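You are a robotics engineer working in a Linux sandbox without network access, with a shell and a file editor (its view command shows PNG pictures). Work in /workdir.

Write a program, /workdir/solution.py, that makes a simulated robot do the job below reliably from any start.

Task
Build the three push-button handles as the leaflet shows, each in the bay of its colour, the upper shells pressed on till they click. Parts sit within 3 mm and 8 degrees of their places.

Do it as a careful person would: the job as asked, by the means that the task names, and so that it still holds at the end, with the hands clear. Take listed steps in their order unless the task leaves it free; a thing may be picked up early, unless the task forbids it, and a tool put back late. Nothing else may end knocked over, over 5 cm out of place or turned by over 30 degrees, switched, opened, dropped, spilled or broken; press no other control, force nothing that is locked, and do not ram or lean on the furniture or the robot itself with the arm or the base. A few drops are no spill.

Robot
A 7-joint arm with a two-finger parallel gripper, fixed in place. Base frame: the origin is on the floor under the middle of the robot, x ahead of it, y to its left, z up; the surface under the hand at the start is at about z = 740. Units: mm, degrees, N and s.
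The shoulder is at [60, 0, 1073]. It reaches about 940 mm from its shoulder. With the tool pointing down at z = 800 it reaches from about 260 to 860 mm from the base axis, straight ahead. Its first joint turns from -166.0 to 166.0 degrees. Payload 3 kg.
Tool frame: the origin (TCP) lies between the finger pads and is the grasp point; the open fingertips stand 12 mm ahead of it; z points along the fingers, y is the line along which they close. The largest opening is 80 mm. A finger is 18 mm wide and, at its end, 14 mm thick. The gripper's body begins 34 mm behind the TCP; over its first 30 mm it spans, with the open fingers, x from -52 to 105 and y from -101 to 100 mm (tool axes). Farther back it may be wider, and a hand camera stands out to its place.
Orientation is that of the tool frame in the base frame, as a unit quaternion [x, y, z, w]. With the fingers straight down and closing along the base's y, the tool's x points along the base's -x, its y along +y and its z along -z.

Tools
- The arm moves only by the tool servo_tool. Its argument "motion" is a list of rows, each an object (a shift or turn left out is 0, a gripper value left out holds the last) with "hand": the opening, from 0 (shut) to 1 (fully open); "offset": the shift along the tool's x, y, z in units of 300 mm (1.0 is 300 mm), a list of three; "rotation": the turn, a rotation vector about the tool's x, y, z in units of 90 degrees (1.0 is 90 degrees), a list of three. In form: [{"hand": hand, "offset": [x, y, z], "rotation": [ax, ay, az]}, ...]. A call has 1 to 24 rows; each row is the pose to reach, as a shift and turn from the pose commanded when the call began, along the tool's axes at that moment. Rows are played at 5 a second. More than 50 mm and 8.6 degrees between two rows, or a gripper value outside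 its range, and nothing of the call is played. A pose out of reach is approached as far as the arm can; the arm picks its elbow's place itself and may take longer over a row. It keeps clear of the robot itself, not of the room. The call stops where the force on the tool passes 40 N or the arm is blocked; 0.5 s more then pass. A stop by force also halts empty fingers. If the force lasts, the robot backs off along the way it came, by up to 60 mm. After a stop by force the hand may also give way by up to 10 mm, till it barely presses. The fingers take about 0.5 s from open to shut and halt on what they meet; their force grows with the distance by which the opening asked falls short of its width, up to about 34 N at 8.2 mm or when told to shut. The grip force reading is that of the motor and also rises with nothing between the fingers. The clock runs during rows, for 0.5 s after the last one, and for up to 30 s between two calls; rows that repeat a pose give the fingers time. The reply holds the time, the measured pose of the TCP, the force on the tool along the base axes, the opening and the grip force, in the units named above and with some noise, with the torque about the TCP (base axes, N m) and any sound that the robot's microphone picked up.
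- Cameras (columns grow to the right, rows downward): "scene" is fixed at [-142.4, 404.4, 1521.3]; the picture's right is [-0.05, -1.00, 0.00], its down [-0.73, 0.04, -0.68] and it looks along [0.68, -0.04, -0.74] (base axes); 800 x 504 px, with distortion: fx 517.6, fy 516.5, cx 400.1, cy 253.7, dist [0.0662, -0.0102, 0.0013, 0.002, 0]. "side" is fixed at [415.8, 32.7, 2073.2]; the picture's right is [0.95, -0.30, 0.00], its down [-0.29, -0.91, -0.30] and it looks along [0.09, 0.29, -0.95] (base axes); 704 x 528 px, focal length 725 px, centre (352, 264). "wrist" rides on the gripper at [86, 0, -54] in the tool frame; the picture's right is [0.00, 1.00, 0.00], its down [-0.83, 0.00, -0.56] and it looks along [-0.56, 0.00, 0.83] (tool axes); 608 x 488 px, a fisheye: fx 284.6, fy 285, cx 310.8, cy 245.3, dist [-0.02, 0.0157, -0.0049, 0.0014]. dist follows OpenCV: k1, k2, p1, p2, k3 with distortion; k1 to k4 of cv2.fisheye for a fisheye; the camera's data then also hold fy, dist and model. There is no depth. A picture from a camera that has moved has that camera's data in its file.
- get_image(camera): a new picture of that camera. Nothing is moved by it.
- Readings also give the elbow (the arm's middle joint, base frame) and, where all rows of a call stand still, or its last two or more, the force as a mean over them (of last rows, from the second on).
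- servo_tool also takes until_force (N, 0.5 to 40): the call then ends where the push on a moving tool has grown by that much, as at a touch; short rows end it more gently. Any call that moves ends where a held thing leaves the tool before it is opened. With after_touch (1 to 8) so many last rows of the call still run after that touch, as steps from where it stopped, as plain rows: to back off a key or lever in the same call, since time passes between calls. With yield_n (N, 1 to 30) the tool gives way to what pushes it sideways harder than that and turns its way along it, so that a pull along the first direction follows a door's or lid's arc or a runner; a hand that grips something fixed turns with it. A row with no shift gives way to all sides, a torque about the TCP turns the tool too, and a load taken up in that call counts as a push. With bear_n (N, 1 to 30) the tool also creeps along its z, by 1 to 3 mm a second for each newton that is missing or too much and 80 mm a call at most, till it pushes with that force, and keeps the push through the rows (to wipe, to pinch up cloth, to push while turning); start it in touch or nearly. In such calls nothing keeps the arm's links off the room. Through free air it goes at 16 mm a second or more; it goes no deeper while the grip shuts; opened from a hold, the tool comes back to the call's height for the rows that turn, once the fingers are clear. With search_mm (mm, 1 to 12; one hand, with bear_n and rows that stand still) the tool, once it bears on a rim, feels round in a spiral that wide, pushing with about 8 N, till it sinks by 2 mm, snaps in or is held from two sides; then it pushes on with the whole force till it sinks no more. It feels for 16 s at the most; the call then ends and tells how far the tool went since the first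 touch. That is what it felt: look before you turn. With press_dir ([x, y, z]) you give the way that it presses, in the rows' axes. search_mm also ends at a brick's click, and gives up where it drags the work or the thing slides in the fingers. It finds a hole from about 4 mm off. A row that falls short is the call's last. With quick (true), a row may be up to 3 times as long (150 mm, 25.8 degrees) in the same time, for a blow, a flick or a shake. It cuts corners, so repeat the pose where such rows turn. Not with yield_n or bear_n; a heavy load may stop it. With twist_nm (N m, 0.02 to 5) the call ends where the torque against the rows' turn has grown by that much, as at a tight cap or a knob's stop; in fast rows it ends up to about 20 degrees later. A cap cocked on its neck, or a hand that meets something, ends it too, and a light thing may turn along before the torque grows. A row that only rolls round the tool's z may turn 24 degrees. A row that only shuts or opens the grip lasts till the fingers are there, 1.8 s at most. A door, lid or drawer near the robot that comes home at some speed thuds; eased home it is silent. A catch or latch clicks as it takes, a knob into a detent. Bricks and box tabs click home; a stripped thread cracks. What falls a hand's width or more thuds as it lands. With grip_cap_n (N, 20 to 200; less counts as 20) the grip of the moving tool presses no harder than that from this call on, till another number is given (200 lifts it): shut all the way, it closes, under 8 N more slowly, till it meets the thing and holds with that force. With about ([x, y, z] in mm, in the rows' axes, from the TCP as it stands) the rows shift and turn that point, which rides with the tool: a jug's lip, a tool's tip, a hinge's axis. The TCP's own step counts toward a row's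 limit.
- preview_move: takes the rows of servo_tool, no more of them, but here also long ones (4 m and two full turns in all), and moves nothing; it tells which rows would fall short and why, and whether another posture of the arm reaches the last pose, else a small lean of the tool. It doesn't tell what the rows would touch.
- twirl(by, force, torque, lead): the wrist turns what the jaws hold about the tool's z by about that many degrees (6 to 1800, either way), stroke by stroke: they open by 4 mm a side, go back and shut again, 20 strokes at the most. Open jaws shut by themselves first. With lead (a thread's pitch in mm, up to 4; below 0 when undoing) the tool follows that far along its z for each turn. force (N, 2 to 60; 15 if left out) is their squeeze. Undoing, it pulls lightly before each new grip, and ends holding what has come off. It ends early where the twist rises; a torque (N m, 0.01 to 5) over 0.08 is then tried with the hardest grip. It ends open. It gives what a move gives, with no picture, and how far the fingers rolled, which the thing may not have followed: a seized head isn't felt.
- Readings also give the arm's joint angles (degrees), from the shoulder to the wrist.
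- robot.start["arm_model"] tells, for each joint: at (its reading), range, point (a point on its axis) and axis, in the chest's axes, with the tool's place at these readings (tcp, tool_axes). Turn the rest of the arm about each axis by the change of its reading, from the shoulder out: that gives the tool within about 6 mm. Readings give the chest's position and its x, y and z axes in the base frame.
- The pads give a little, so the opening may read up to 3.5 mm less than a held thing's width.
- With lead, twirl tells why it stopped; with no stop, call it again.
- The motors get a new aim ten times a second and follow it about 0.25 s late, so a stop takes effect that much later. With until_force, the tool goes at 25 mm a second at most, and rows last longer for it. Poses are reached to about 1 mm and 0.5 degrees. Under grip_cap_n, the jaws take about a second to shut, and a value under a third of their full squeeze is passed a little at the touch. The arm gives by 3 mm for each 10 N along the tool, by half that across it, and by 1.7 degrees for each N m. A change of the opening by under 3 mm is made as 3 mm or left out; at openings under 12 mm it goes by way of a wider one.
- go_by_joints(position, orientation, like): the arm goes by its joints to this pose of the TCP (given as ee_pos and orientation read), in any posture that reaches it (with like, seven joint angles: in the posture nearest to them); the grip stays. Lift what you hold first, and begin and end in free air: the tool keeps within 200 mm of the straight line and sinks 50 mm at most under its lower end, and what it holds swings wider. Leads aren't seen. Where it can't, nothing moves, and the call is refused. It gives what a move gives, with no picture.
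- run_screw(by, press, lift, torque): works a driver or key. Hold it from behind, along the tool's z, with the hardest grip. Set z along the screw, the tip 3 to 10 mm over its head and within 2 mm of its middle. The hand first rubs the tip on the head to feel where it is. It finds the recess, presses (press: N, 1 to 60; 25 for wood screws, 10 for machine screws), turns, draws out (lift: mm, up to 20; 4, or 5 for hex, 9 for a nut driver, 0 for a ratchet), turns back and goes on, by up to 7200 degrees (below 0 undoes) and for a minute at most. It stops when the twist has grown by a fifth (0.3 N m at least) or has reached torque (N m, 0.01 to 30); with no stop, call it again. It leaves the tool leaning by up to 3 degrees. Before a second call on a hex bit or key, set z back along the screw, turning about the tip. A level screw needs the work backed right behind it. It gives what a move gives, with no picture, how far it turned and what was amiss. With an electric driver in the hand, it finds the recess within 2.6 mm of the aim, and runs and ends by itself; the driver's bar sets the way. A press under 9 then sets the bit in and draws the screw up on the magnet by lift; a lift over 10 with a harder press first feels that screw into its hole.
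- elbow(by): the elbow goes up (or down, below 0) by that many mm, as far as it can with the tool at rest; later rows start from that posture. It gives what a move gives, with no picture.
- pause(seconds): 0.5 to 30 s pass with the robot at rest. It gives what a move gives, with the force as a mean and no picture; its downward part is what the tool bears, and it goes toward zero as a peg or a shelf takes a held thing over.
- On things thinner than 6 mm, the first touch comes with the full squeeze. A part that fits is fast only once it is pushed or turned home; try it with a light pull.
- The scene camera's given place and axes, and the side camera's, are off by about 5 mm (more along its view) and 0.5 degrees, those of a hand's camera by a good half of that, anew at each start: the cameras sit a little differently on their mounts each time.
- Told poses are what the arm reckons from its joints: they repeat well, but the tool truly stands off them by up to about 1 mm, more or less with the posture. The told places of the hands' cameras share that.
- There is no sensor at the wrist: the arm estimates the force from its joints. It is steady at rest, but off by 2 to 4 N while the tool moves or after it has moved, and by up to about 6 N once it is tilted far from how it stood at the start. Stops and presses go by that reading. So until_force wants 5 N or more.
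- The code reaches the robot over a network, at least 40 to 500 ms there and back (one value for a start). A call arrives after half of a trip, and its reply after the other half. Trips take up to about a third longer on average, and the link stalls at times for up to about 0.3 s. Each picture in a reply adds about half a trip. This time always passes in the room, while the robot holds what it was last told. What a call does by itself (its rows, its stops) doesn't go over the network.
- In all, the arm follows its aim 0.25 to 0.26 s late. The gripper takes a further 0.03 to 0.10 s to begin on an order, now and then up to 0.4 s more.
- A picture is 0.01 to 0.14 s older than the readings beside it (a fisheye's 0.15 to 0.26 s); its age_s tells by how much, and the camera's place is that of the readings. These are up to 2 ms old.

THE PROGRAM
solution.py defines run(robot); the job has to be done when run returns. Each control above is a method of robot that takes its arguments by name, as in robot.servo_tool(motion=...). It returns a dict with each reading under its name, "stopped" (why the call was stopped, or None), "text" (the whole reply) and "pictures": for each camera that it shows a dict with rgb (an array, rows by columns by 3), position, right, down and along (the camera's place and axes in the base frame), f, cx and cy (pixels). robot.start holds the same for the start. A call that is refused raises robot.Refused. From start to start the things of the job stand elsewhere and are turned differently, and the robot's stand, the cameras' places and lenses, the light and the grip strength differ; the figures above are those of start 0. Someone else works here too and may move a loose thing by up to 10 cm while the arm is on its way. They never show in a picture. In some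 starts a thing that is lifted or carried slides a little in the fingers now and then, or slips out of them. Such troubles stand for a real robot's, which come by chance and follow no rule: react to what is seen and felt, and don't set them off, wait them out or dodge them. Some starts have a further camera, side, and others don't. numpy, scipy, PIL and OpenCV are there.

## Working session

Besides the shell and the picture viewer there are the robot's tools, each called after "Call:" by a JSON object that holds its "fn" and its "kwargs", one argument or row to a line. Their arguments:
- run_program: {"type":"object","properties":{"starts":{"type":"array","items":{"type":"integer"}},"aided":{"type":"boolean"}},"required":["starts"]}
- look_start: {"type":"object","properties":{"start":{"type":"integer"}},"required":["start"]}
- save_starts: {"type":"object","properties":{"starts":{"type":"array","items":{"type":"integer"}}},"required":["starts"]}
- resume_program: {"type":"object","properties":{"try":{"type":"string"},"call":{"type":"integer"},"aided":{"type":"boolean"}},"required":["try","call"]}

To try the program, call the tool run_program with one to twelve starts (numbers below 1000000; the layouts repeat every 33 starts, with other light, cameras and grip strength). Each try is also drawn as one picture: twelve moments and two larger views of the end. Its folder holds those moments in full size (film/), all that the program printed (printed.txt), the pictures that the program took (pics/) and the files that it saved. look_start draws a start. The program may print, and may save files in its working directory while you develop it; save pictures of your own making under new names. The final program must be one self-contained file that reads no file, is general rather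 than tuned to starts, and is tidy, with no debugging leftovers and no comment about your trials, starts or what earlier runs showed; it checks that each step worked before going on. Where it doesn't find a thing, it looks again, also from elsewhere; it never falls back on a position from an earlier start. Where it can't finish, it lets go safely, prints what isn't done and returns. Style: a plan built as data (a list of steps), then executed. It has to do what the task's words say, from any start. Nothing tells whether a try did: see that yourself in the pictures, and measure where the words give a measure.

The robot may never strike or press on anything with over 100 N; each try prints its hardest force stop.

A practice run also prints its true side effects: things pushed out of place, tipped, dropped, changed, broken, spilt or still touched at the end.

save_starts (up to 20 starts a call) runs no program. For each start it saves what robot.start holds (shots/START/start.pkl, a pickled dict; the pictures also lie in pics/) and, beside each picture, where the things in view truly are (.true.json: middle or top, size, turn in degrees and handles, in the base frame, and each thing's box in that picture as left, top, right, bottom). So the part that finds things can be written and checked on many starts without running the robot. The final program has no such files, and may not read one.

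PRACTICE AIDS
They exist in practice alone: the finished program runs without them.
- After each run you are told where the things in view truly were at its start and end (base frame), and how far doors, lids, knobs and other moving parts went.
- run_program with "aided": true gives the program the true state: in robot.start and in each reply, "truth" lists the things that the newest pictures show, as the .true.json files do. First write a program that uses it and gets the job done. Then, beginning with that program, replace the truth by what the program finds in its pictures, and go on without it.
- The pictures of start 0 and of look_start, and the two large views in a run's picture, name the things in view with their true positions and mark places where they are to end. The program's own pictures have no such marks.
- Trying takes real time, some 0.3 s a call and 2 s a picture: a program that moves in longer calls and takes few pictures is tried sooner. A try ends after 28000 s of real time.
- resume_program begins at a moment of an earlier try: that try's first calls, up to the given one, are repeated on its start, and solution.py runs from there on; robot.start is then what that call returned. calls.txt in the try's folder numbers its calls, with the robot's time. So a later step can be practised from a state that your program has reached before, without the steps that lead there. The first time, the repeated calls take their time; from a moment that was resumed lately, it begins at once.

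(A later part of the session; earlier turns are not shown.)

```bash
cd /workdir; cat src/l_scout.py src/m_job.py
```

```text
# ---------------------------------------------------------------- looking round the bench

TABLE_LEVEL = 740.0


def looking(yaw, pitch, slant, distance):
    """The tool pose whose camera sees the origin from a distance, along a line slanted from the vertical."""
    axes = turn(Z, yaw) @ turn(Y, -pitch) @ DOWN
    sight = apply(turn(Z, yaw) @ turn(Y, -slant), -Z)
    return pose(-distance * sight - apply(axes, CAMERA)) @ axes


CLOSE_LOOKS = np.array([looking(yaw, pitch, slant, distance) for yaw in range(0, 360, 30) for distance in (110, 140, 190)
                        for pitch, slant in ((0, 0), (0, 20), (0, 38), (20, 20), (20, 45), (-20, 0), (32, 50))])
TURNED_LOOKS = [looking(yaw, pitch, slant, 170) for yaw, pitch, slant in (
    (-80, -15, 10), (-80, 20, 42), (0, 20, 42), (80, 20, 42), (80, -15, 10), (165, 0, 30))]
SURVEY = [(x, y, -PLATE) for k, x in enumerate((-270, -120, 20)) for y in (300, 150, 0, -150, -290)[::(-1) ** k]]


class Scout:
    """Finds the jig, the boards and the parts, and keeps track of them."""

    def __init__(self, arm):
        self.arm = arm
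        self.jig, self.ground, self.boards, self.parts = None, None, [], []

    def set_jig(self, T):
        self.jig = pose(T[:3, 3]) @ turn(Z, heading(T[:3, 0]))
        furniture = [apply(self.jig, piece) for piece in FURNITURE] + JIG.placed(self.jig)
        self.ground = Relief(self.jig).plus(furniture + [p for shape, T in self.boards for p in shape.placed(T)])

    def relief(self, *without):
        return self.ground.plus(piece for part in self.parts if part not in without for piece in part.pieces)

    def blanket(self):
        """The relief with room left for parts that may lie anywhere."""
        return self.relief().plus([apply(self.jig, box(*TABLE, (-PLATE, 26)))])

    def look(self, relief, tools):
        """A picture from the first of these poses that the hand can get to; None if there is none."""
        for tool in tools:
            if self.arm.reaches(relief, tool[None])[0]:
                try:
                    self.arm.travel(relief, tool)
                    return self.arm.picture()
                except NoWay:
                    pass
        return None

    def look_at(self, point, seen=(), near=None):
        """A close picture of a point from a direction that differs from those of the views seen."""
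        relief, tools, near = self.blanket(), pose(point) @ CLOSE_LOOKS, self.arm.at if near is None else near
        sights = spread(tools, CAMERA[None])[:, 0] - point
        score = room(self.arm, relief, tools, self.arm.gap, self.arm.gap) - np.linalg.norm(sights, axis=1) / 60
        score += 0.3 * np.einsum("nij,ij->n", tools[:, :3, :3], near[:3, :3]) + 2 * unit(sights)[:, 2] * (not seen)
        for view in seen:
            score += 3 * ramp(np.linalg.norm(unit(sights) - unit(view.eye - point), axis=1), 0, 0.65)
        view = self.look(relief, [tools[k] for k in np.argsort(-score)[:12] if np.isfinite(score[k])])
        if view is None:
            raise Stuck("no place to look from")
        return view

    def jig_sightings(self):
        """Rough poses of the jig from the fixed cameras, from the hand's camera and from new pictures."""
        robot = self.arm.robot
        for fresh in (False, True):
            for camera in sorted(robot.start["pictures"]):
                picture = (robot.get_image(camera=camera) if fresh else robot.start)["pictures"][camera]
                score, T = spot_jig_in(View(picture))
                if score > 0.55:
                    yield T
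            for angle in (40, 0, 80, -40):
                tool = turn(Z, angle) @ shift(400, 0, TABLE_LEVEL + 340) @ DOWN
                if fresh and self.arm.line(tool):
                    score, T = spot_jig_in(self.arm.picture())
                    if score > 0.55:
                        yield T

    def find_jig(self):
        """Find the jig, and learn from it how the hand's camera sits and which colour cast it has."""
        self.arm.mount, self.arm.cast = None, (0, 0)
        for rough in self.jig_sightings():
            self.set_jig(rough)
            view = self.look(self.blanket(), [self.jig @ looking(yaw, 0, 20, 230) for yaw in (0, 60, -60)])
            score, T = spot_jig_in(view) if view else (0, None)
            if score < 0.55:
                continue
            self.set_jig(adjust([view], JIG, T, (10, 8, 6, 4, 3, 2), (30, 30, 1), (0.1, 0.1, 10), slack=0.01)[0])
            relief = self.blanket()
            views = [view] + [v for v in (self.look(relief, [self.jig @ tool]) for tool in TURNED_LOOKS) if v]
            mount, T = calibrate(views, self.jig)
            if len(views) > 3 and agreement(views, JIG, T) > 0.45:
                self.set_jig(T)
                plate = apply(T, grid(np.arange(-36, 57, 4), np.arange(-92, 93, 4)).reshape(-1, 3))
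                self.arm.mount = mount
                self.arm.cast = np.median(np.vstack([v.tint(v.project(plate)) for v in views]), 0)
                return
        raise Stuck("the jig is not to be seen")

    def pictures_of(self, places, height):
        relief, views = self.blanket(), []
        for place in places:
            ways = ((0, 0, 0), (0, 15, 8), (40, 0, 15), (-40, 0, 15), (0, 20, 25), (0, 20, 40))
            views.append(self.look(relief, [self.jig @ pose(place) @ looking(*way, height) for way in ways]))
        return [view for view in views if view]

    def survey(self):
        """Look over the whole bench and note the boards and all loose parts anew."""
        views = self.pictures_of(SURVEY, 175)
        self.boards = find_boards(views, self.jig)
        self.set_jig(self.jig)
        self.parts = [part for part in self.parts if part.bay]
        self.search(views)

    def feel_height(self):
        """Touch a bare place of the jig's plate, and correct the camera's height by what is felt."""
        arm, relief = self.arm, self.relief()
        spots = [self.jig @ shift(0, y, TIP) @ turn(Z, yaw) @ DOWN for y in (0, 31, -31, 62, -62) for yaw in (0, 180)]
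        arm.set_gap(0, 0)
        for tool in spots:
            free = relief.clears(tool[None], finger_points(0), 2, -0.1)[0] and relief.clears(tool[None], BODY_SKIN, 4, 4)[0]
            view = self.look(relief, [shift(0, 0, 36) @ tool]) if free else None
            if view:
                tool = self.register(view) @ tool
                arm.line(shift(0, 0, 5) @ tool, 6, until_force=8)
                touched = not arm.line(shift(0, 0, -7) @ tool, 1.5, until_force=6)
                error = arm.at[2, 3] - tool[2, 3]
                arm.rise(40)
                if touched and abs(error) < 4:
                    arm.mount = pose(error * view.pose[2, :3]) @ arm.mount
                    self.boards = [(shape, shift(0, 0, error) @ T) for shape, T in self.boards]
                    self.set_jig(shift(0, 0, error) @ self.jig)
                    for part in self.parts:
                        part.pose = shift(0, 0, error) @ part.pose
                    return

    def missing(self, colour):
        """The shells of a colour, or the small parts if colour is None, that are not all accounted for."""
        known = [part.kind for part in self.parts if part.colour == colour]
        return [kind for kind in (SHELLS if colour else INNARDS) if known.count(kind) < (1 if colour else 3)]

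    def search(self, views, centre=None, radius=np.inf):
        """Find the missing parts in these views, with a closer look where they leave doubt."""
        evidence = [Evidence(view, self.jig, self.boards, self.parts) for view in views]

        def note(sighting):
            self.parts.append(Part(sighting.kind, sighting.colour, sighting.pose))
            for e in evidence:
                e.explain(self.parts[-1])

        for colour in COLOURS + (None,):
            tried, doubtful = [], []
            while self.missing(colour) and len(tried) < (4 if colour else 18):
                places = [p for _, p in peaks(evidence, self.ground, colour, tried)
                          if centre is None or np.linalg.norm(p - centre) < radius]
                if not places:
                    break
                tried.append(places[0])
                near = best_views(evidence, places[0], 4)
                if near:
                    kinds = self.missing(colour) if colour else INNARDS
                    sighting = identify(kinds, colour, near, places[0], levels_near(self.ground, places[0]), 11)
                    if sighting.clear:
                        note(sighting)
                    else:
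                        doubtful.append(sighting)
            for sighting in sorted(doubtful, key=lambda s: -s.rating)[:8]:
                point = apply(sighting.pose, sighting.kind.shape.middle)
                if self.missing(colour) and all(np.linalg.norm(part.middle - point) > 12 for part in self.parts):
                    closer = [self.look_at(point)]
                    closer.append(self.look_at(point, closer))
                    sighting = self.sight(self.missing(colour) if colour else INNARDS, colour, closer, point, 10)
                    if sighting.fair:
                        note(sighting)

    def sight(self, kinds, colour, views, point, radius, part=None):
        """What some close views show near a point; part: the one that is expected there."""
        others = [other for other in self.parts if other is not part]
        evidence = [Evidence(view, self.jig, self.boards, others) for view in views]
        levels = levels_near(self.relief(part), point)
        return identify(kinds, colour, evidence, point, levels, radius, [part.pose] if part else ())

    def confirm(self, part, views):
        """Correct a loose part's pose from close views; if it is not there, look for it and raise Stuck."""
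        sighting = self.sight([part.kind], part.colour, views, part.middle, 8, part)
        if not sighting.fair:
            self.lose(part, part.middle)
            raise Stuck("the part was not where it had been")
        part.pose = sighting.pose

    def lose(self, part, point):
        """Forget where a part was and look for it round a point."""
        self.parts.remove(part)
        x, y, _ = apply(inv(self.jig), point)
        around = [(np.clip(x + dx, -330, 90), np.clip(y + dy, -340, 320), -PLATE)
                  for dx, dy in ((-70, -65), (-70, 65), (40, 65), (40, -65))]
        self.search(self.pictures_of(around, 165), point, 170)

    def register(self, view, held=()):
        """The shift and turn by which the jig is seen to stand off its place from this posture of the arm."""
        blockers = [(part.kind.shape, part.pose) for part in self.parts if np.linalg.norm(part.middle - self.jig[:3, 3]) < 170]
        T = adjust([view], JIG, self.jig, (5, 4, 3, 2, 2), 1.5, 0.2, blockers + list(held), 0.01)[0]
        return T @ inv(self.jig)

    def seated(self, kind, bay):
        return next((part for part in self.parts if part.kind is kind and part.bay == bay), None)

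    def seat(self, kind, bay):
        """The pose that a part has in its bay, going by the parts that are there already."""
        lower, catch = self.seated(KINDS["lower"], bay), self.seated(KINDS["catch"], bay)
        if kind.name == "lower" or lower is None:
            return self.jig @ shift(0, BAY_Y[bay], 0) @ kind.seat
        T = lower.pose @ kind.seat
        if kind.name == "button" and catch:
            T = pose((catch.pose - T)[:3, 3] * (0.6, 0.6, 0)) @ T
        return T

    def measure(self, part, bay, views):
        """The pose of a part that should sit in a bay, and how well the views bear it out."""
        views = [view.within(self.register(view)) for view in views]
        blockers = [(JIG, self.jig)] + [
            (other.kind.shape.screen if other.kind.name == "lower" else other.kind.shape, other.pose)
            for other in self.parts if other.bay and other is not part]
        T = adjust(views, part.kind.shape, part.pose, (5, 4, 3, 2, 2), 2, 4, blockers, 0.2)[0]
        return T, agreement(views, part.kind.shape, T, blockers)

# ---------------------------------------------------------------- handling the parts

LIFT = 36.0


class Builder:
    """Takes the parts and puts them into their bays."""

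    def __init__(self, robot):
        self.arm = Arm(robot)
        self.scout = Scout(self.arm)
        self.part = self.hold = self.width = None

    def over(self, grasp):
        """The pose in free air from which the hand sets out for a grasp."""
        relief, points = self.scout.relief(), finger_points(grasp.opening)
        for height in (26, 34, 44, 56):
            tool = pose(height * way_out(grasp.tool)) @ grasp.tool
            if relief.clears(tool[None], points, 6, 8)[0]:
                break
        return tool

    def aim(self, part, seat):
        """Look at a part from close by until a grasp is settled on, and end above it; None if there is no grasp."""
        arm, scout = self.arm, self.scout
        grasp = choose_grasp(arm, scout.relief(part), part, seat)
        views = [scout.look_at(part.middle, near=grasp.tool if grasp else None)]
        for _ in range(3):
            if grasp:
                arm.set_gap(grasp.opening)
            view = scout.look(scout.relief(), [self.over(grasp)]) if grasp else None
            views.append(view or scout.look_at(part.middle, views))
            scout.confirm(part, views[-3:])
            grasp = choose_grasp(arm, scout.relief(part), part, seat)
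            if grasp is None or (view and np.all(np.less(apart(self.over(grasp), arm.at), (20, 22)))):
                return grasp
        arm.set_gap(grasp.opening)
        arm.travel(scout.relief(), self.over(grasp))
        return grasp

    def take(self, part, grasp):
        """Close the fingers on a part and lift it."""
        arm, start = self.arm, self.over(grasp)
        arm.line(start, gap=grasp.opening)
        arm.line(pose(12 * way_out(grasp.tool)) @ grasp.tool, 6, until_force=8)
        if not arm.reading["stopped"]:
            arm.line(grasp.tool, 3, until_force=8)
        if apart(arm.at, grasp.tool)[0] > 2.5:
            arm.line(start, 12)
            raise Stuck("the fingers met something beside the part")
        arm.set_gap(grasp.width + 3, grasp.width - 2, 0, 0)
        if not grasp.width - 5 < arm.gap < (grasp.width + 1.5 if grasp.firm else grasp.opening):
            arm.set_gap(grasp.opening, grasp.opening)
            arm.line(start, 12)
            raise Stuck("the fingers did not close on the part as planned")
        off = apply(inv(grasp.tool), arm.at[:3, 3])
        self.part, self.hold, self.width = part, grasp.hold @ shift(off[0], 0, off[2]), arm.gap
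        self.scout.parts.remove(part)
        part.bay = None
        arm.rise(LIFT)
        self.check_grip()

    def check_grip(self):
        """If the part has left the fingers, look for it and raise Stuck."""
        if self.part and self.arm.gap < self.width - 5.5:
            part, point = self.let_go(), self.arm.at[:3, 3].copy()
            point[2] = TABLE_LEVEL + 10
            self.arm.rise(30)
            self.arm.set_gap(40)
            self.scout.lose(part, point)
            raise Stuck("the part slipped out of the fingers")

    def let_go(self):
        """Note that the fingers no longer hold their part."""
        part, self.part = self.part, None
        part.pose = self.arm.at @ inv(self.hold)
        self.scout.parts.append(part)
        return part

    def carry(self, goal):
        load = apply(inv(self.hold), self.part.kind.skin[::3])
        try:
            self.arm.travel(self.scout.relief(), goal, load)
        finally:
            self.check_grip()

    def see_hold(self, view):
        """Correct from a picture how the part sits between the pads."""
        shape, views = self.part.kind.shape, [view.within(view.tool)]
        T = adjust(views, shape, inv(self.hold), (5, 4, 3, 2, 2), (1.0, 0.3, 0.5), (0.5, 1.5, 0.5), slack=0.01)[0]
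        self.seen = agreement(views, shape, T)
        self.hold = inv(T)

    def release(self, opening):
        self.arm.set_gap(self.width + 3, opening, opening)
        part = self.let_go()
        self.arm.rise(LIFT)
        return part

    def lay_down(self):
        """Lay the held part on a free place in easy reach, as nearly upright as the hand can turn it."""
        arm, scout, kind = self.arm, self.scout, self.part.kind
        relief, tool = scout.relief(), layings(kind, self.hold[None])[0][0]
        tool = pose(-apply(tool @ inv(self.hold), kind.shape.middle) * (1, 1, 0)) @ tool
        spots = grid(np.arange(-320, 131, 15), np.arange(-285, 286, 15), -PLATE).reshape(-1, 3)
        free = np.minimum(relief.free_radius(spots) - kind.shape.radius, 55)
        spots = apply(scout.jig, spots)
        reach = np.linalg.norm((spots - arm.kinematics.shoulder)[:, :2], axis=1)
        merit = free / 10 - np.linalg.norm(spots - arm.at[:3, 3], axis=1) / 150 - np.maximum(np.abs(reach - 530) - 70, 0) / 25
        best = np.argsort(-merit)[:40:2]
        tools = np.array([pose(spots[k]) @ turn(Z, yaw) @ tool for k in best for yaw in range(0, 360, 30)])
        opening = min(breadth(kind, self.hold[None])[0] + 12, 80)
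        score = room(arm, relief, shift(0, 0, 1) @ tools, self.width, opening) + np.repeat(merit[best], 12)
        score += 0.1 * np.einsum("nij,ij->n", tools[:, :3, :3], arm.at[:3, :3])
        if not np.isfinite(score.max()):
            raise Stuck("no free place to lay a part down")
        goal = tools[score.argmax()]
        self.carry(shift(0, 0, LIFT) @ goal)
        arm.line(shift(0, 0, 8) @ goal, 6, until_force=8)
        if not arm.reading["stopped"]:
            arm.line(shift(0, 0, -1) @ goal, 2, until_force=6)
        self.check_grip()
        part = self.release(opening)
        levelled = nearest_rest(kind, part.pose)[2]
        part.pose = shift(0, 0, spots[0, 2] - apply(levelled, kind.shape.corners)[:, 2].min()) @ levelled

    def insert(self, bay):
        """Bring the held part over its bay, lower it into its seat and let go."""
        arm, scout, kind = self.arm, self.scout, self.part.kind
        relief, width = scout.relief(), np.array([self.width])
        seat = seatings(arm, relief, kind, scout.seat(kind, bay), self.hold[None], width)[0][0]
        depth = -relief.above(apply(seat, kind.skin), 2).min()
        self.carry(shift(0, 0, depth + 12) @ seat @ self.hold)
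        view = arm.picture()
        self.check_grip()
        self.see_hold(view)
        goal = scout.register(view, [(kind.shape, view.tool @ inv(self.hold))]) @ seat @ self.hold
        arm.line(shift(0, 0, depth + 4) @ goal, 6)
        arm.line(shift(0, 0, depth + 1) @ goal, 6)
        arm.line(shift(0, 0, -1.5) @ goal, 2, until_force=8)
        self.check_grip()
        part = self.release(breadth(kind, self.hold[None])[0] + 5)
        part.bay = bay
        part.pose = seat
        views = [arm.picture()]
        views.append(scout.look_at(part.middle, views))
        T, seen = scout.measure(part, bay, views)
        part.pose = pose(np.r_[T[:2, 3], seat[2, 3]]) @ turn(Z, heading((seat if kind.is_round else T)[:3, 0]))

    def set_aside(self, part):
        grasp = self.aim(part, None)
        if grasp is None:
            raise Stuck("no way to take a part that is in the way")
        self.take(part, grasp)
        self.lay_down()

    def in_the_way(self, bays):
        """The loose parts that lie in these bays or in the fingers' room beside them."""
        back = inv(self.scout.jig)
        return [part for part in self.scout.parts if not part.bay and any(
            (np.abs(apply(back @ part.pose, part.kind.skin)[:, :2] - (0, BAY_Y[bay])) < (48, 44)).all(1).any()
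            for bay in bays)]

    def find_jig(self):
        self.scout.find_jig()

    def survey(self):
        self.scout.survey()

    def feel_height(self):
        self.scout.feel_height()

    def clear_jig(self):
        for part in sorted(self.in_the_way(COLOURS), key=lambda part: -part.middle[2]):
            self.set_aside(part)

    def fit(self, name, bay):
        """Put a part of this kind into a bay."""
        scout, kind = self.scout, KINDS[name]
        for _ in range(4):
            if scout.seated(kind, bay):
                return
            loose = [p for p in scout.parts if p.kind is kind and not p.bay and p.colour in (None, bay)]
            if not loose:
                scout.survey()
                raise Stuck("the part is not to be seen")
            part = min(loose, key=lambda p: np.linalg.norm(p.middle - self.arm.at[:3, 3]))
            for other in self.in_the_way([bay]):
                if other is not part:
                    self.set_aside(other)
            grasp = self.aim(part, scout.seat(kind, bay))
            if grasp is None:
                raise Stuck("no way to take the part")
            self.take(part, grasp)
            if grasp.direct:
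                self.insert(bay)
            else:
                self.lay_down()
        if not scout.seated(kind, bay):
            raise Stuck("the part could not be turned upright")

    def press(self, bay):
        """Press the upper shell home with the shut fingers, beside its button."""
        arm, scout = self.arm, self.scout
        relief, top = scout.relief(), scout.seat(KINDS["upper"], bay) @ shift(-7, 0, 15 + TIP)
        tools = np.array([top @ turn(Z, yaw) @ DOWN for yaw in (0, 180)])
        nearness = np.einsum("nij,ij->n", tools[:, :3, :3], arm.at[:3, :3])
        tool = tools[np.where(arm.reaches(relief, tools), nearness, -9).argmax()]
        arm.travel(relief, shift(0, 0, 18) @ tool)
        arm.set_gap(0, 0)
        arm.line(shift(0, 0, 5) @ tool, 4, until_force=8)
        arm.line(shift(0, 0, -11) @ tool, 1.5, until_force=33)
        arm.line(shift(0, 0, 30) @ tool, 12)

    def recover(self):
        """Get the hand empty and into free air."""
        if self.part:
            self.lay_down()

    def park(self):
        self.arm.rise(90)
        self.arm.set_gap(80)


# ---------------------------------------------------------------- the plan

TRIES = 5
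PLAN = [("find the jig", Builder.find_jig, ()),
        ("find the parts", Builder.survey, ()),
        ("feel the height of the jig", Builder.feel_height, ()),
        ("clear the jig", Builder.clear_jig, ())]
PLAN += [(f"fit the {name} in the {bay} bay", Builder.fit, (name, bay))
         for name in ("lower", "socket", "catch", "button") for bay in COLOURS]
PLAN += [step for bay in COLOURS for step in ((f"fit the upper shell in the {bay} bay", Builder.fit, ("upper", bay)),
                                              (f"press the {bay} handle shut", Builder.press, (bay,)))]
PLAN += [("take the hand away", Builder.park, ())]


def run(robot):
    builder = Builder(robot)
    for name, action, arguments in PLAN:
        for _ in range(TRIES):
            try:
                action(builder, *arguments)
                break
            except Stuck as why:
                print(f"{name}: {why}")
                builder.recover()
        else:
            print(f"not done: {name}")
```

```bash
cd /workdir; cat dev/trace.py dev/rp.py dev/lib.py dev/build.sh dev/p4.py dev/t14.py dev/t20.py dev/truth.py; ls runs; ls runs/011_start0 | head -20
```

```text
# ---- development tracing
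import pickle, time as _time, traceback
_LOG=[]; _f=open('trace.txt','w'); _N=[0]; _ROBOT=[None]
np.set_printoptions(precision=2,suppress=True,linewidth=200)
def _say(*a): print('[%d]'%_N[0],*a,file=_f,flush=True)
def _p(T,J=None):
    if J is not None: T=inv(J)@T
    return '%s yaw %.1f tilt %.1f'%(T[:3,3],heading(T[:3,0]),np.degrees(np.arccos(np.clip(T[2,2],-1,1))))
class _Spy:
    def __init__(s,r): s.r=r; s.start=r.start; s.Refused=r.Refused
    def __getattr__(s,name):
        def call(**k):
            try: out=getattr(s.r,name)(**k)
            except s.Refused as e:
                _say('REFUSED',name,e); _LOG.append((name,k,str(e))); raise
            _N[0]+=1
            lite={q:v for q,v in out.items() if q!='pictures'}
            if out.get('pictures'):
                lite['pictures']={c:{q:v for q,v in p.items() if q!='rgb'} for c,p in out['pictures'].items()}
                for c,p in out['pictures'].items(): p['call']=_N[0]
            _LOG.append((name,k,lite))
            odd=[l for l in out.get('text','').split('\n') if l and l.split(':')[0] not in ('time_s','ee_pos','orientation','wrist_force','mean force','moment','finger_gap','gripper_force','joint angles','elbow','chest position','chest axes','stopped') and not l.startswith('joints allow')]
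            if name!='get_image' and (out.get('stopped') or odd or 'until_force' in k and k['until_force']!=8): _say('   ',name,'stop:',out.get('stopped'),odd,out['ee_pos'],'F',out['wrist_force'],'gap',out['finger_gap'])
            return out
        return call
_vi=View.__init__
def _view_init(s,picture,*a,**k): _vi(s,picture,*a,**k); s.call=picture.get('call',0)
View.__init__=_view_init
_EV=[]
def _wrap(owner,name,show,before=None):
    old=owner[name] if isinstance(owner,dict) else getattr(owner,name)
    def new(*a,**k):
        t=_time.process_time(); pre=before(*a,**k) if before else None
        out=old(*a,**k); text=show(out,pre,*a,**k)
        if text is not None: _say(name,text,'(%.1fs)'%(_time.process_time()-t))
        return out
    if isinstance(owner,dict): owner[name]=new
    else: setattr(owner,name,new)
_B=[None]
def _state():
    sc=_B[0].scout
    return dict(jig=sc.jig,mount=_B[0].arm.mount,cast=_B[0].arm.cast,boards=[(BOARDS.index(b),T) for b,T in sc.boards],parts=[(p.kind.name,p.colour,p.pose,p.bay) for p in sc.parts])
def _ev(kind,**k): _EV.append(dict(_state(),event=kind,call=_N[0],**k))
def _s_ident(o,pre,kinds,colour,evidence,point,levels,radius,seeds=(),*a,**k):
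    _ev('identify',kinds=[q.name for q in kinds],colour=colour,views=[e.view.call for e in evidence],point=point,levels=levels,radius=radius,seeds=seeds,found=(o.kind.name,o.pose))
    return '%s %s %s mid %s r %.0f e %.2f/%.2f p %.2f b %.0f %s views %s'%('CLEAR' if o.clear else 'fair' if o.fair else 'POOR',colour,o.kind.name,apply(o.pose,o.kind.shape.middle).round(1),o.rating,o.edges,o.latest,o.paint,o.brass,_p(o.pose).split(']')[1],[e.view.call for e in evidence])
_wrap(globals(),'identify',_s_ident)
def _s_grasp(g,pre,arm,relief,part,seat):
    _ev('grasp',part=(part.kind.name,part.colour,part.pose),seat=seat,at=arm.at)
    return None if 0 else 'NONE' if g is None else '%s direct %s firm %s w %.0f open %.0f lean %.0f roll %.0f yaw %.0f tip %s'%(part.kind.name,g.direct,g.firm,g.width,g.opening,lean(g.tool),np.degrees(np.arcsin(g.tool[2,1])),heading(g.tool[:3,0]),apply(g.hold,(0,0,TIP)))
_wrap(globals(),'choose_grasp',_s_grasp)
_wrap(Scout,'register',lambda o,pre,s,*a,**k:'%s yaw %.2f'%(apply(inv(s.jig)@o@s.jig,(0,0,0)),heading(o[:3,0])))
def _s_measure(o,pre,s,part,bay,views,*a,**k):
    _ev('measure',part=(part.kind.name,part.colour,pre),bay=bay,views=[v.call for v in views],found=o)
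    return '%s %s off %s agree %s'%(part.kind.name,bay,_p(o[0],s.jig@shift(0,BAY_Y[bay],0)@part.kind.seat),np.array(o[1:]))
_wrap(Scout,'measure',_s_measure,lambda s,part,*a,**k:part.pose)
def _s_hold(o,pre,s,view,*a,**k):
    _ev('hold',part=s.part.kind.name,before=pre,after=s.hold,views=[view.call])
    D=inv(s.hold)@pre
    return 'moved %s rot %s agree %.2f gap %.1f'%(apply(inv(s.hold),s.part.kind.shape.middle)-apply(inv(pre),s.part.kind.shape.middle),np.degrees(rotvec(D)),getattr(s,'seen',o or 0),s.arm.gap)
_wrap(Builder,'see_hold',_s_hold,lambda s,*a,**k:s.hold)
_wrap(Builder,'take',lambda o,pre,s,part,g:'gap %.1f'%s.arm.gap)
_wrap(Builder,'let_go',lambda o,pre,s:'%s at %s F %s'%(o.kind.name,_p(o.pose,s.scout.jig),s.arm.reading['wrist_force']))
_wrap(Scout,'lose',lambda o,pre,s,part,point:'%s at %s'%(part.kind.name,point))
_wrap(Scout,'feel_height',lambda o,pre,s:'%.2f'%(s.jig[2,3]-pre),lambda s:s.jig[2,3])
_wrap(Scout,'find_jig',lambda o,pre,s:_p(s.jig))
_wrap(Scout,'search',lambda o,pre,s,*a,**k:'known %d missing %s'%(len(s.parts),[(c,q.name) for c in COLOURS+(None,) for q in s.missing(c)]))
_bi=Builder.__init__
def _binit(s,r): _bi(s,r); _B[0]=s
Builder.__init__=_binit
def _step(name,action):
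    def go(*a):
        _say('=====',name,'t=%.0f'%_B[0].arm.reading['time_s'])
        try: return action(*a)
        except Stuck as e:
            _say('STUCK',e); _N.append(1)
            if len(_N)>12: raise RuntimeError('too many')
            raise
    return go
PLAN=[(n,_step(n,a),g) for n,a,g in PLAN]
_run=run
def run(robot):
    try: _run(_Spy(robot))
    except Exception: _say(traceback.format_exc()); raise
    finally:
        _say('end t=%.0f cpu %.0f'%(_B[0].arm.reading['time_s'],_time.process_time()))
        pickle.dump(({k:v for k,v in robot.start.items() if k!='pictures'},_LOG,_EV),open('trace.pkl','wb'))
from lib import *
class Run:
    def __init__(s,name):
        s.dir=sorted(glob.glob(f'/workdir/runs/{name}*'))[-1] if '_' in str(name) else sorted(glob.glob(f'/workdir/runs/*_start{name}'))[-1]
        s.start,log,s.ev=pickle.load(open(s.dir+'/trace.pkl','rb')); s.log=[None]+[l for l in log if not isinstance(l[2],str)]
        s.pics=sorted(glob.glob(s.dir+'/pics/*_wrist.png'),key=lambda f:int(f.split('/')[-1].split('_')[0]))[1:]
        s.calls=[i for i,l in enumerate(s.log) if l and l[0]=='get_image' and l[1]['camera']=='wrist']
        s.start['pictures']={'wrist':loadpic(s.dir+'/pics/000_wrist.png')}
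        class R: start=s.start
        s.arm=Arm(R)
        s.number=int(s.dir.split('start')[1])
    def view(s,call,e):
        p=dict(s.log[call][2]['pictures']['wrist']); p['rgb']=cv2.imread(s.pics[s.calls.index(call)])[:,:,::-1].copy()
        a=s.arm; a.mount=e['mount']; a.cast=e['cast']; a.reading=s.log[call-1][2]; v=View(p,a); v.call=call; return v
    def events(s,kind,call=None): return [e for e in s.ev if e['event']==kind and (call is None or e['call']==call)]
    def scout(s,e):
        class R: start=s.start
        arm=Arm(R); arm.mount=e['mount']; arm.cast=e['cast']; arm.reading=[l[2] for l in s.log[1:e['call']+1] if 'ee_pos' in l[2]][-1]
        sc=Scout(arm); sc.boards=[(BOARDS[k],T) for k,T in e['boards']]; sc.set_jig(e['jig'])
        for k,c,T,b in e['parts']:
            p=Part(KINDS[k],c,T); p.bay=b; sc.parts.append(p)
        return sc
def nearest(sc,name,T): return min((p for p in sc.parts if p.kind.name==name),key=lambda p:np.linalg.norm(p.pose[:3,3]-T[:3,3]))
import glob,pickle,json,sys,time
sys.path.insert(0,'/workdir/dev')
for _f in sorted(glob.glob('/workdir/src/*.py')):
    exec(compile(open(_f).read(),_f,'exec'))
np.set_printoptions(precision=2,suppress=True,linewidth=170)
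def loadpic(path):
    p=json.load(open(path.replace('.png','.json'))); p['rgb']=cv2.imread(path)[:,:,::-1].copy(); return p
def overlay(v,items,centre=None,half=80,k=4,flip=True,dots=True):
    c=v.project(centre if centre is not None else apply(items[0][1],items[0][0].middle))
    M=np.array([[k,0,k*(half-c[0])],[0,k,k*(half-c[1])]],float)
    if flip: M=np.array([[-k,0,k*(half+c[0])],[0,-k,k*(half+c[1])]],float)
    n=int(2*half*k)
    im=cv2.warpAffine(np.clip(v.image,0,255).astype(np.uint8)[:,:,::-1],M,(n,n),flags=cv2.INTER_CUBIC)
    if dots:
      for (sh,T),col in zip(items,itertools.cycle([(0,255,0),(255,0,255),(255,255,0)])):
        i,o=sh.seen(apply(inv(T),v.eye)); uv=v.project(apply(T,sh.points[i]))@M[:,:2].T+M[:,2]
        for q in uv:
            if np.abs(q).max()<1e4: cv2.circle(im,(int(q[0]*8),int(q[1]*8)),7,col,-1,cv2.LINE_AA,3)
    return im
def sheet(ims,cols,path='/workdir/v/a.png'):
    ims=list(ims)
    while len(ims)%cols: ims.append(np.zeros_like(ims[0]))
    cv2.imwrite(path,np.vstack([np.hstack(ims[i:i+cols]) for i in range(0,len(ims),cols)]))
#!/bin/bash
# usage: build.sh [extra files appended]
cd /workdir; cat src/*.py "$@" > solution.py; python3 -c "import ast;ast.parse(open('solution.py').read())" && wc -l solution.py

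def run(robot):
    robot.start.setdefault('pictures',{})
    class A(Arm):
        def __init__(s,r): s.robot=r; s.reading=r.start; s.aim=tool_pose(r.start)
    arm=A(robot); J=pose((504.93,469.68,746.9))@turn(Z,45.9); top=arm.at
    def show(tag):
        o=arm.reading; T=inv(J)@arm.at
        odd=[l for l in o['text'].split('\n') if l and l.split(':')[0] not in ('time_s','ee_pos','orientation','wrist_force','mean force','moment','finger_gap','gripper_force','joint angles','elbow','chest position','chest axes') and not l.startswith('joints allow')]
        print(tag,o['time_s'],T[:3,3].round(1),'lean %.1f'%lean(T),(J[:3,:3].T@o['wrist_force']).round(1),o['finger_gap'],[x[:200] for x in odd if 'force on the tool changed' not in x])
    for d in ((0,0),(-1,0),(1,0),(2,0),(3.5,0),(1.5,2.2),(1.5,-2.2)):
        T=pose(J[:3,:3]@np.r_[d,0])@top
        arm.line(T,6); arm.line(shift(0,0,-20.5)@T,2,until_force=6); show(d)
        if (inv(J)@arm.at)[2,3]>32:
            arm.reading=robot.servo_tool(motion=[{}]*2,bear_n=8,search_mm=4); arm.aim=arm.at; show('  search')
        arm.line(pose(np.r_[arm.aim[:2,3],top[2,3]],arm.aim[:3,:3]),5)
from rp import *
r=Run('011_start0'); ims=[]
for c in (349,374,401,453):
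    e=r.events('measure',c)[0]; sc=r.scout(e); k=KINDS[e['part'][0]]
    for call in e['views']:
        v=r.view(call,e); v=v.within(sc.register(v))
        ims.append(overlay(v,[(k.shape,e['found'][0])],half=60,k=3.2))
sheet(ims,4)
from rp import *
r=Run(sys.argv[1]); ims=[]
for c in map(int,sys.argv[2:]):
    h=r.events('hold',c)[0]; v=r.view(h['views'][0],h); k=KINDS[h['part']]
    ims.append(overlay(v,[(k.shape,v.tool@inv(h['after']))],half=120 if k.is_shell else 60,k=1.6 if k.is_shell else 3.2))
sheet(ims,4)
import json,glob,numpy as np
NAMES=('lower shell','upper shell','shaft socket','white catch','push button')
def truth(s):
    th={}
    for f in glob.glob(f'/workdir/shots/{s%33}/pics/*.true.json')+glob.glob(f'/workdir/shots/{s%33+33}/pics/*.true.json'):
        for t in json.load(open(f))['things']:
            t.pop('box',0); th[(t['name'],tuple(t['centre']))]=t
    return list(th.values())
def parts(s): return [t for t in truth(s) if t['name'].endswith(NAMES)]
003_start4
004_start4
005_start4
006_start16
007_start16
008_start26
008_start3
008_start5
008_start7
009_start38
010_start0
011_start0
012_start0
calls.txt
film
film.png
pics
printed.txt
solution.py
trace.pkl
trace.txt
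```

```bash
cd /workdir; cat runs/011_start0/trace.txt | cut -c1-220 | grep -v "^\[[0-9]*\] identify" | head -190
```

```text
[0] ===== find the jig t=0
[21] find_jig [504.92 469.73 747.1 ] yaw 45.8 tilt 0.0 (7.1s)
[21] ===== find the parts t=40
[74] search known 15 missing [] (45.4s)
[74] ===== feel the height of the jig t=146
[78] register [-0.84  0.23  0.25] yaw -0.01 (0.1s)
[80]     servo_tool stop: stopped in row 7: the force on the tool changed by as much as was asked; the commanded pose now lies on the row's line, as far along as the tool got ["stopped in row 7: the force on the tool cha
[81] feel_height -0.35 (0.3s)
[81] ===== clear the jig t=160
[81] choose_grasp button direct False firm True w 14 open 24 lean 7 roll -4 yaw -131 tip [ 0.   0.  11.5] (1.8s)
[88] choose_grasp button direct False firm True w 14 open 24 lean 0 roll 0 yaw -133 tip [ 0.   0.  11.5] (1.5s)
[93] take gap 12.9 (0.1s)
[96]     servo_tool stop: stopped in row 5: the force on the tool changed by as much as was asked; the commanded pose now lies on the row's line, as far along as the tool got ["stopped in row 5: the force on the tool cha
[97] let_go button at [-185.24 -150.24   -8.75] yaw 14.2 tilt 0.3 F [-0.1, -0.7, 0.2] (0.0s)
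[98] choose_grasp socket direct False firm True w 12 open 22 lean 9 roll -7 yaw 171 tip [10.66  0.    0.77] (0.4s)
[105] choose_grasp socket direct False firm True w 36 open 40 lean 15 roll -14 yaw -95 tip [ 0. -1.  6.] (0.6s)
[111] choose_grasp socket direct False firm True w 12 open 22 lean 10 roll -9 yaw 171 tip [10.66  0.    0.77] (0.3s)
[117] choose_grasp socket direct False firm True w 12 open 22 lean 12 roll -11 yaw 171 tip [7.5  0.   0.85] (0.5s)
[122] take gap 10.9 (0.1s)
[127]     servo_tool stop: stopped in row 5: the force on the tool changed by as much as was asked; the commanded pose now lies on the row's line, as far along as the tool got ["stopped in row 5: the force on the tool ch
[128] let_go socket at [-290.29  285.01   -1.23] yaw -45.7 tilt 5.0 F [0.1, 0.1, 0.3] (0.0s)
[129] ===== fit the lower in the red bay t=246
[129] choose_grasp lower direct True firm True w 34 open 44 lean 0 roll 0 yaw -94 tip [-0.    0.    4.25] (0.6s)
[138] choose_grasp lower direct True firm True w 34 open 44 lean 0 roll -0 yaw -94 tip [-0.    0.    4.25] (0.6s)
[143] take gap 33.0 (0.1s)
[146] see_hold moved [-0.61 -0.05  0.23] rot [ 0.25 -0.06 -0.56] agree 0.58 gap 33.0 (0.0s)
[146] register [ 0.97 -0.35  0.31] yaw 0.00 (0.0s)
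[150] let_go lower at [ 1.16 62.13 -1.36] yaw -0.1 tilt 0.4 F [-0.2, 0.9, 0.2] (0.0s)
[156] register [ 1.22 -0.32  0.38] yaw -0.04 (0.1s)
[156] register [0.49 0.81 0.16] yaw 0.06 (0.0s)
[156] measure lower red off [ 0.21  0.54 -0.58] yaw -0.1 tilt 0.6 agree [0.7] (0.1s)
[156] ===== fit the lower in the yellow bay t=287
[156] choose_grasp lower direct True firm True w 34 open 44 lean 0 roll -0 yaw 48 tip [0.   0.   4.25] (0.6s)
[163] choose_grasp lower direct True firm True w 34 open 44 lean 0 roll 0 yaw 48 tip [0.   0.   4.25] (0.4s)
[168] take gap 33.0 (0.1s)
[171] see_hold moved [-0.09 -0.    0.35] rot [ 0.04 -0.07 -0.62] agree 0.67 gap 33.0 (0.0s)
[171] register [-0.4   0.03 -0.12] yaw 0.01 (0.1s)
[175] let_go lower at [-0.09  0.04 -1.04] yaw -0.2 tilt 0.2 F [-1.2, 0.7, 0.6] (0.0s)
[181] register [-0.37 -0.02 -0.02] yaw 0.02 (0.1s)
[181] register [ 0.54 -1.01 -0.14] yaw 0.06 (0.1s)
[181] measure lower yellow off [-0.08  0.02 -0.49] yaw -0.1 tilt 0.4 agree [0.73] (0.2s)
[181] ===== fit the lower in the teal bay t=328
[181] choose_grasp lower direct False firm False w 34 open 44 lean 12 roll 12 yaw -151 tip [18.   -1.1   9.37] (0.8s)
[188] choose_grasp lower direct False firm False w 34 open 44 lean 12 roll 12 yaw -151 tip [18.   -1.1   9.37] (0.9s)
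[193] take gap 33.3 (0.1s)
[196]     servo_tool stop: None [] [308.9, 383.4, 762.9] F [-0.7, 0.2, 2.0] gap 33.0
[197] let_go lower at [-181.9    72.63   -6.17] yaw 164.2 tilt 12.0 F [-0.3, 0.9, -0.1] (0.0s)
[198] choose_grasp lower direct True firm True w 34 open 44 lean 0 roll -0 yaw -150 tip [-0.    0.    4.25] (0.6s)
[205] choose_grasp lower direct True firm True w 34 open 44 lean 0 roll 0 yaw -151 tip [-0.    0.    4.25] (0.6s)
[210] take gap 33.0 (0.1s)
[215] see_hold moved [-0.63 -0.54  0.3 ] rot [ 0.36 -0.16 -0.63] agree 0.60 gap 33.0 (0.0s)
[215] register [-0.3   0.23  0.14] yaw 0.16 (0.1s)
[219] let_go lower at [ -0.16 -62.22  -1.37] yaw 0.1 tilt 0.4 F [-0.3, 0.5, 0.6] (0.0s)
[225] register [-0.47  0.08 -0.05] yaw 0.14 (0.1s)
[225] register [-1.51  1.29 -0.43] yaw -0.05 (0.1s)
[225] measure lower teal off [ 0.31 -0.29 -0.3 ] yaw 0.0 tilt 0.1 agree [0.69] (0.2s)
[225] ===== fit the socket in the red bay t=401
[225] choose_grasp socket direct True firm True w 12 open 22 lean 6 roll 0 yaw 96 tip [1. 0. 1.] (0.4s)
[232] choose_grasp socket direct True firm True w 12 open 22 lean 6 roll -0 yaw 96 tip [1. 0. 1.] (0.4s)
[237] take gap 10.9 (0.1s)
[242] see_hold moved [ 1.22 -0.36 -0.34] rot [ 0.1   1.91 -0.36] agree 0.51 gap 10.9 (0.0s)
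[242] register [1.17 0.01 0.19] yaw 0.05 (0.1s)
[246] let_go socket at [-19.38  62.99  14.3 ] yaw 0.1 tilt 0.3 F [0.1, 0.0, 3.4] (0.0s)
[252] register [ 0.95 -0.26  0.32] yaw 0.06 (0.1s)
[252] register [0.44 1.05 0.02] yaw 0.02 (0.1s)
[252] measure socket red off [-0.47  0.73 -1.2 ] yaw 1.3 tilt 1.0 agree [0.64] (0.2s)
[252] ===== fit the socket in the yellow bay t=452
[252] choose_grasp socket direct True firm True w 12 open 22 lean 6 roll -0 yaw 0 tip [ 1.  0. -1.] (1.0s)
[259] choose_grasp socket direct True firm True w 12 open 22 lean 6 roll 0 yaw 1 tip [1. 0. 1.] (0.8s)
[264] take gap 10.9 (0.1s)
[267] see_hold moved [ 0.17 -0.31 -0.23] rot [-0.13  1.38 -0.15] agree 0.50 gap 10.9 (0.0s)
[267] register [-0.15  0.18 -0.14] yaw 0.02 (0.1s)
[271] let_go socket at [-21.07  -0.18  14.22] yaw 0.1 tilt 0.2 F [-1.4, -0.3, 4.1] (0.0s)
[277] register [ 0.06  0.28 -0.04] yaw 0.02 (0.1s)
[277] register [-0.3   1.38 -0.79] yaw 0.03 (0.1s)
[277] measure socket yellow off [-0.1  -0.57 -1.04] yaw -1.8 tilt 1.2 agree [0.64] (0.2s)
[277] ===== fit the socket in the teal bay t=493
[277] choose_grasp socket direct False firm True w 36 open 46 lean 12 roll -6 yaw 30 tip [-0.    0.52 -2.95] (0.2s)
[284] choose_grasp socket direct False firm True w 36 open 46 lean 12 roll -6 yaw 30 tip [-0.    0.52 -2.95] (0.2s)
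[289] take gap 35.0 (0.1s)
[292]     servo_tool stop: stopped in row 5: the force on the tool changed by as much as was asked; the commanded pose now lies on the row's line, as far along as the tool got ["stopped in row 5: the force on the tool ch
[293] let_go socket at [-185.46 -284.61    0.33] yaw -75.9 tilt 90.0 F [0.0, 0.8, 0.0] (0.0s)
[294] choose_grasp socket direct True firm True w 12 open 22 lean 6 roll -0 yaw 150 tip [ 1.  0. -1.] (0.9s)
[301] choose_grasp socket direct True firm True w 12 open 22 lean 6 roll -0 yaw 150 tip [1. 0. 1.] (0.7s)
[306] take gap 10.9 (0.1s)
[308]     go_by_joints stop: the held thing left the tool; the commanded pose is now the measured one [] [480.9, 329.2, 794.5] F [-0.9, 1.2, 0.9] gap 0.0
[308] let_go socket at [-118.16  -79.52   35.15] yaw -45.4 tilt 3.6 F [-0.9, 1.2, 0.9] (0.0s)
[322] search known 15 missing [] (1.2s)
[322] lose socket at [480.9 329.2 750. ] (1.7s)
[322] STUCK the part slipped out of the fingers
[322] ===== fit the socket in the teal bay t=570
[322] choose_grasp socket direct True firm True w 12 open 22 lean 6 roll 0 yaw 173 tip [1. 0. 1.] (0.8s)
[329] choose_grasp socket direct True firm True w 12 open 22 lean 6 roll 0 yaw 173 tip [1. 0. 1.] (0.8s)
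[334] take gap 10.9 (0.1s)
[339] see_hold moved [ 0.18 -0.03 -0.75] rot [ 0.1  -2.1  -0.13] agree 0.44 gap 10.9 (0.0s)
[339] register [-1.36  0.69  0.26] yaw 0.08 (0.1s)
[343] let_go socket at [-21.5  -62.14  15.7 ] yaw -0.2 tilt 0.2 F [-0.6, 0.8, 0.7] (0.0s)
[349] register [-1.49  0.62  0.16] yaw 0.04 (0.1s)
[349] register [-0.58 -0.62  0.18] yaw 0.11 (0.1s)
[349] measure socket teal off [ 1.51 -0.67 -0.95] yaw -0.9 tilt 2.9 agree [0.61] (0.2s)
[349] ===== fit the catch in the red bay t=613
[349] choose_grasp catch direct True firm True w 16 open 26 lean 0 roll -0 yaw -37 tip [-0.   0.  13.5] (0.7s)
[356] choose_grasp catch direct True firm True w 16 open 26 lean 0 roll -0 yaw -37 tip [-0.   0.  13.5] (0.8s)
[361] take gap 15.1 (0.1s)
[364] see_hold moved [0.59 0.38 0.74] rot [-0.06  0.87 -0.3 ] agree 0.64 gap 15.1 (0.0s)
[364] register [ 0.9  -0.03  0.07] yaw -0.00 (0.1s)
[368] let_go catch at [12.83 62.7   3.75] yaw -0.3 tilt 0.2 F [-0.3, 0.5, 0.2] (0.0s)
[374] register [ 0.97 -0.12  0.08] yaw 0.02 (0.1s)
[374] register [ 1.52 -1.18 -0.27] yaw -0.03 (0.1s)
[374] measure catch red off [0.62 0.72 1.89] yaw 0.2 tilt 1.1 agree [0.47] (0.2s)
[374] ===== fit the catch in the yellow bay t=656
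[374] choose_grasp catch direct True firm True w 16 open 26 lean 0 roll 0 yaw -176 tip [ 0.  -0.  13.5] (0.7s)
[381] choose_grasp catch direct True firm True w 16 open 26 lean 0 roll -0 yaw -176 tip [ 0.  -0.  13.5] (0.8s)
[386] take gap 15.1 (0.1s)
[391] see_hold moved [-0.37 -0.37  0.36] rot [ 0.41  0.9  -0.4 ] agree 0.77 gap 15.1 (0.0s)
[391] register [ 0.49 -0.32 -0.05] yaw 0.12 (0.1s)
[395] let_go catch at [12.33 -0.67  1.04] yaw -0.2 tilt 0.3 F [-0.1, 0.2, 1.7] (0.0s)
[401] register [ 0.47 -0.31 -0.26] yaw 0.16 (0.1s)
[401] register [-0.29  1.02 -0.18] yaw 0.09 (0.1s)
[401] measure catch yellow off [-0.21 -0.2   1.38] yaw 0.0 tilt 0.4 agree [0.63] (0.2s)
[401] ===== fit the catch in the teal bay t=702
[401] choose_grasp catch direct False firm True w 16 open 31 lean 20 roll 0 yaw 108 tip [ 0.   -2.48 13.53] (0.4s)
[412] choose_grasp catch direct False firm True w 16 open 31 lean 20 roll -0 yaw 108 tip [ 0.   -2.48 13.53] (0.4s)
[416] choose_grasp catch direct False firm True w 16 open 31 lean 20 roll -0 yaw 108 tip [ 0.   -2.48 13.53] (0.4s)
[421] take gap 15.1 (0.1s)
[424]     servo_tool stop: None [] [573.5, 139.7, 765.7] F [0.1, -0.4, 4.8] gap 15.1
[425] let_go catch at [-187.34 -285.51   -6.52] yaw -166.1 tilt 0.3 F [0.0, 0.7, 0.3] (0.0s)
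[426] choose_grasp catch direct True firm True w 16 open 26 lean 0 roll 0 yaw -120 tip [ 0.  -0.  13.5] (0.8s)
[433] choose_grasp catch direct True firm True w 16 open 26 lean 0 roll 0 yaw -120 tip [ 0.  -0.  13.5] (0.8s)
[438] take gap 15.1 (0.1s)
[443] see_hold moved [ 0.69 -0.02  0.13] rot [-0.45  0.62  0.13] agree 0.75 gap 15.1 (0.0s)
[443] register [-0.17 -0.28 -0.12] yaw 0.14 (0.1s)
[446]     servo_tool stop: stopped in row 6: the force on the tool changed by as much as was asked; the commanded pose now lies on the row's line, as far along as the tool got ["stopped in row 6: the force on the tool ch
[447] let_go catch at [ 11.45 -62.8   18.49] yaw 0.4 tilt 0.5 F [0.1, -0.4, -0.3] (0.0s)
[453] register [-0.43 -0.29 -0.18] yaw 0.11 (0.1s)
[453] register [-1.19  0.86 -0.19] yaw 0.03 (0.1s)
[453] measure catch teal off [-0.91 -0.93  0.8 ] yaw -2.1 tilt 4.8 agree [0.29] (0.2s)
[453] ===== fit the button in the red bay t=796
[453] choose_grasp button direct True firm True w 14 open 24 lean 0 roll 0 yaw 40 tip [ 0.   0.  11.5] (2.1s)
[460] choose_grasp button direct True firm True w 14 open 24 lean 0 roll 0 yaw 43 tip [ 0.   0.  11.5] (2.3s)
[465] take gap 12.9 (0.1s)
[470] see_hold moved [ 0.09  0.22 -0.13] rot [-0.03  0.8  -0.  ] agree 0.67 gap 12.9 (0.0s)
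[470] register [ 0.78 -0.22  0.25] yaw 0.02 (0.1s)
[474] let_go button at [13.06 61.83 12.43] yaw -0.3 tilt 0.4 F [1.1, 0.9, 1.2] (0.0s)
[480] register [ 1.12 -0.16 -0.02] yaw 0.06 (0.1s)
[480] register [ 1.59 -1.48 -0.36] yaw -0.01 (0.1s)
[480] measure button red off [ 0.63 -0.03  0.44] yaw -1.4 tilt 1.0 agree [0.57] (0.2s)
[480] ===== fit the button in the yellow bay t=844
[480] choose_grasp button direct True firm True w 14 open 24 lean 0 roll -0 yaw -132 tip [-6.   0.  11.5] (1.6s)
[487] choose_grasp button direct True firm True w 14 open 24 lean 0 roll 0 yaw -146 tip [-6.   0.  11.5] (1.7s)
[492] take gap 12.9 (0.1s)
[495] see_hold moved [ 0.31  0.18 -0.02] rot [0.02 0.6  0.  ] agree 0.65 gap 12.9 (0.0s)
[495] register [-0.15  0.03  0.12] yaw 0.04 (0.1s)
[499] let_go button at [11.47 -0.22 11.58] yaw 0.3 tilt 0.1 F [-0.8, 1.1, 0.5] (0.0s)
[505] register [0.07 0.03 0.04] yaw 0.04 (0.1s)
[505] register [ 0.82 -1.35 -0.3 ] yaw 0.09 (0.1s)
[505] measure button yellow off [-0.3  -0.95  0.34] yaw -1.6 tilt 0.5 agree [0.6] (0.2s)
[505] ===== fit the button in the teal bay t=884
[505] choose_grasp button direct True firm True w 14 open 24 lean 0 roll -0 yaw -120 tip [ 0.   0.  11.5] (2.2s)
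[512] choose_grasp button direct True firm True w 14 open 24 lean 0 roll 0 yaw -121 tip [ 0.   0.  11.5] (2.2s)
[517] take gap 12.9 (0.0s)
[520] see_hold moved [-0.01  0.32  0.02] rot [ 0.06  0.86 -0.02] agree 0.65 gap 12.9 (0.0s)
[520] register [-0.92 -0.01  0.11] yaw 0.12 (0.1s)
[523]     servo_tool stop: stopped in row 5: the force on the tool changed by as much as was asked; the commanded pose now lies on the row's line, as far along as the tool got ["stopped in row 5: the force on the tool ch
[524] let_go button at [ 11.39 -62.78  24.03] yaw -0.0 tilt 0.1 F [0.1, -0.5, -0.3] (0.0s)
[530] register [-0.9  -0.04 -0.12] yaw 0.03 (0.1s)
[530] register [-0.5  -1.19 -0.13] yaw 0.10 (0.1s)
[530] measure button teal off [-0.99 -1.53  1.13] yaw -0.9 tilt 3.5 agree [0.2] (0.1s)
[530] ===== fit the upper shell in the red bay t=924
[530] choose_grasp upper direct True firm True w 34 open 44 lean 0 roll 0 yaw -46 tip [-0.    0.    0.75] (0.2s)
[537] choose_grasp upper direct True firm True w 34 open 44 lean 0 roll -0 yaw -47 tip [-0.    0.    0.75] (0.2s)
[542] take gap 33.0 (0.0s)
[547] see_hold moved [-0.86 -0.02 -0.43] rot [ 1.59  0.06 -0.49] agree 0.72 gap 33.0 (0.0s)
[547] register [ 1.31 -0.28  0.47] yaw -0.02 (0.1s)
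[550]     servo_tool stop: stopped in row 12: the force on the tool changed by as much as was asked; the commanded pose now lies on the row's line, as far along as the tool got ["stopped in row 12: the force on the tool 
[551] let_go upper at [ 1.85 62.79 22.99] yaw 0.1 tilt 0.2 F [0.3, -0.9, -0.2] (0.0s)
[557] register [ 1.43 -0.5   0.18] yaw -0.05 (0.1s)
[557] register [0.8  0.8  0.19] yaw 0.04 (0.1s)
[557] measure upper red off [ 0.17  0.18 -0.35] yaw 0.0 tilt 2.1 agree [0.7] (0.1s)
[557] ===== press the red handle shut t=966
[561]     servo_tool stop: None ['heard: snap'] [455.3, 509.0, 788.9] F [-8.3, -5.5, 22.4] gap 0.0
[562] ===== fit the upper shell in the yellow bay t=976
[562] choose_grasp upper direct True firm True w 34 open 44 lean 0 roll 0 yaw -40 tip [-0.    0.    0.75] (0.2s)
[569] choose_grasp upper direct True firm True w 34 open 44 lean 0 roll -0 yaw -40 tip [-0.    0.    0.75] (0.2s)
[574] take gap 32.8 (0.0s)
[577] see_hold moved [ 0.64 -0.23  0.36] rot [-0.01  0.95  0.43] agree 0.17 gap 32.8 (0.0s)
[577] register [ 0.31 -0.34 -0.27] yaw 0.09 (0.1s)
[580]     servo_tool stop: stopped in row 11: the force on the tool changed by as much as was asked; the commanded pose now lies on the row's line, as far along as the tool got ["stopped in row 11: the force on the tool 
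[581] let_go upper at [ 0.27 -0.14 20.99] yaw -0.2 tilt 0.2 F [0.2, -0.1, 0.2] (0.0s)
[587] register [ 0.34 -0.13 -0.26] yaw 0.07 (0.1s)
```

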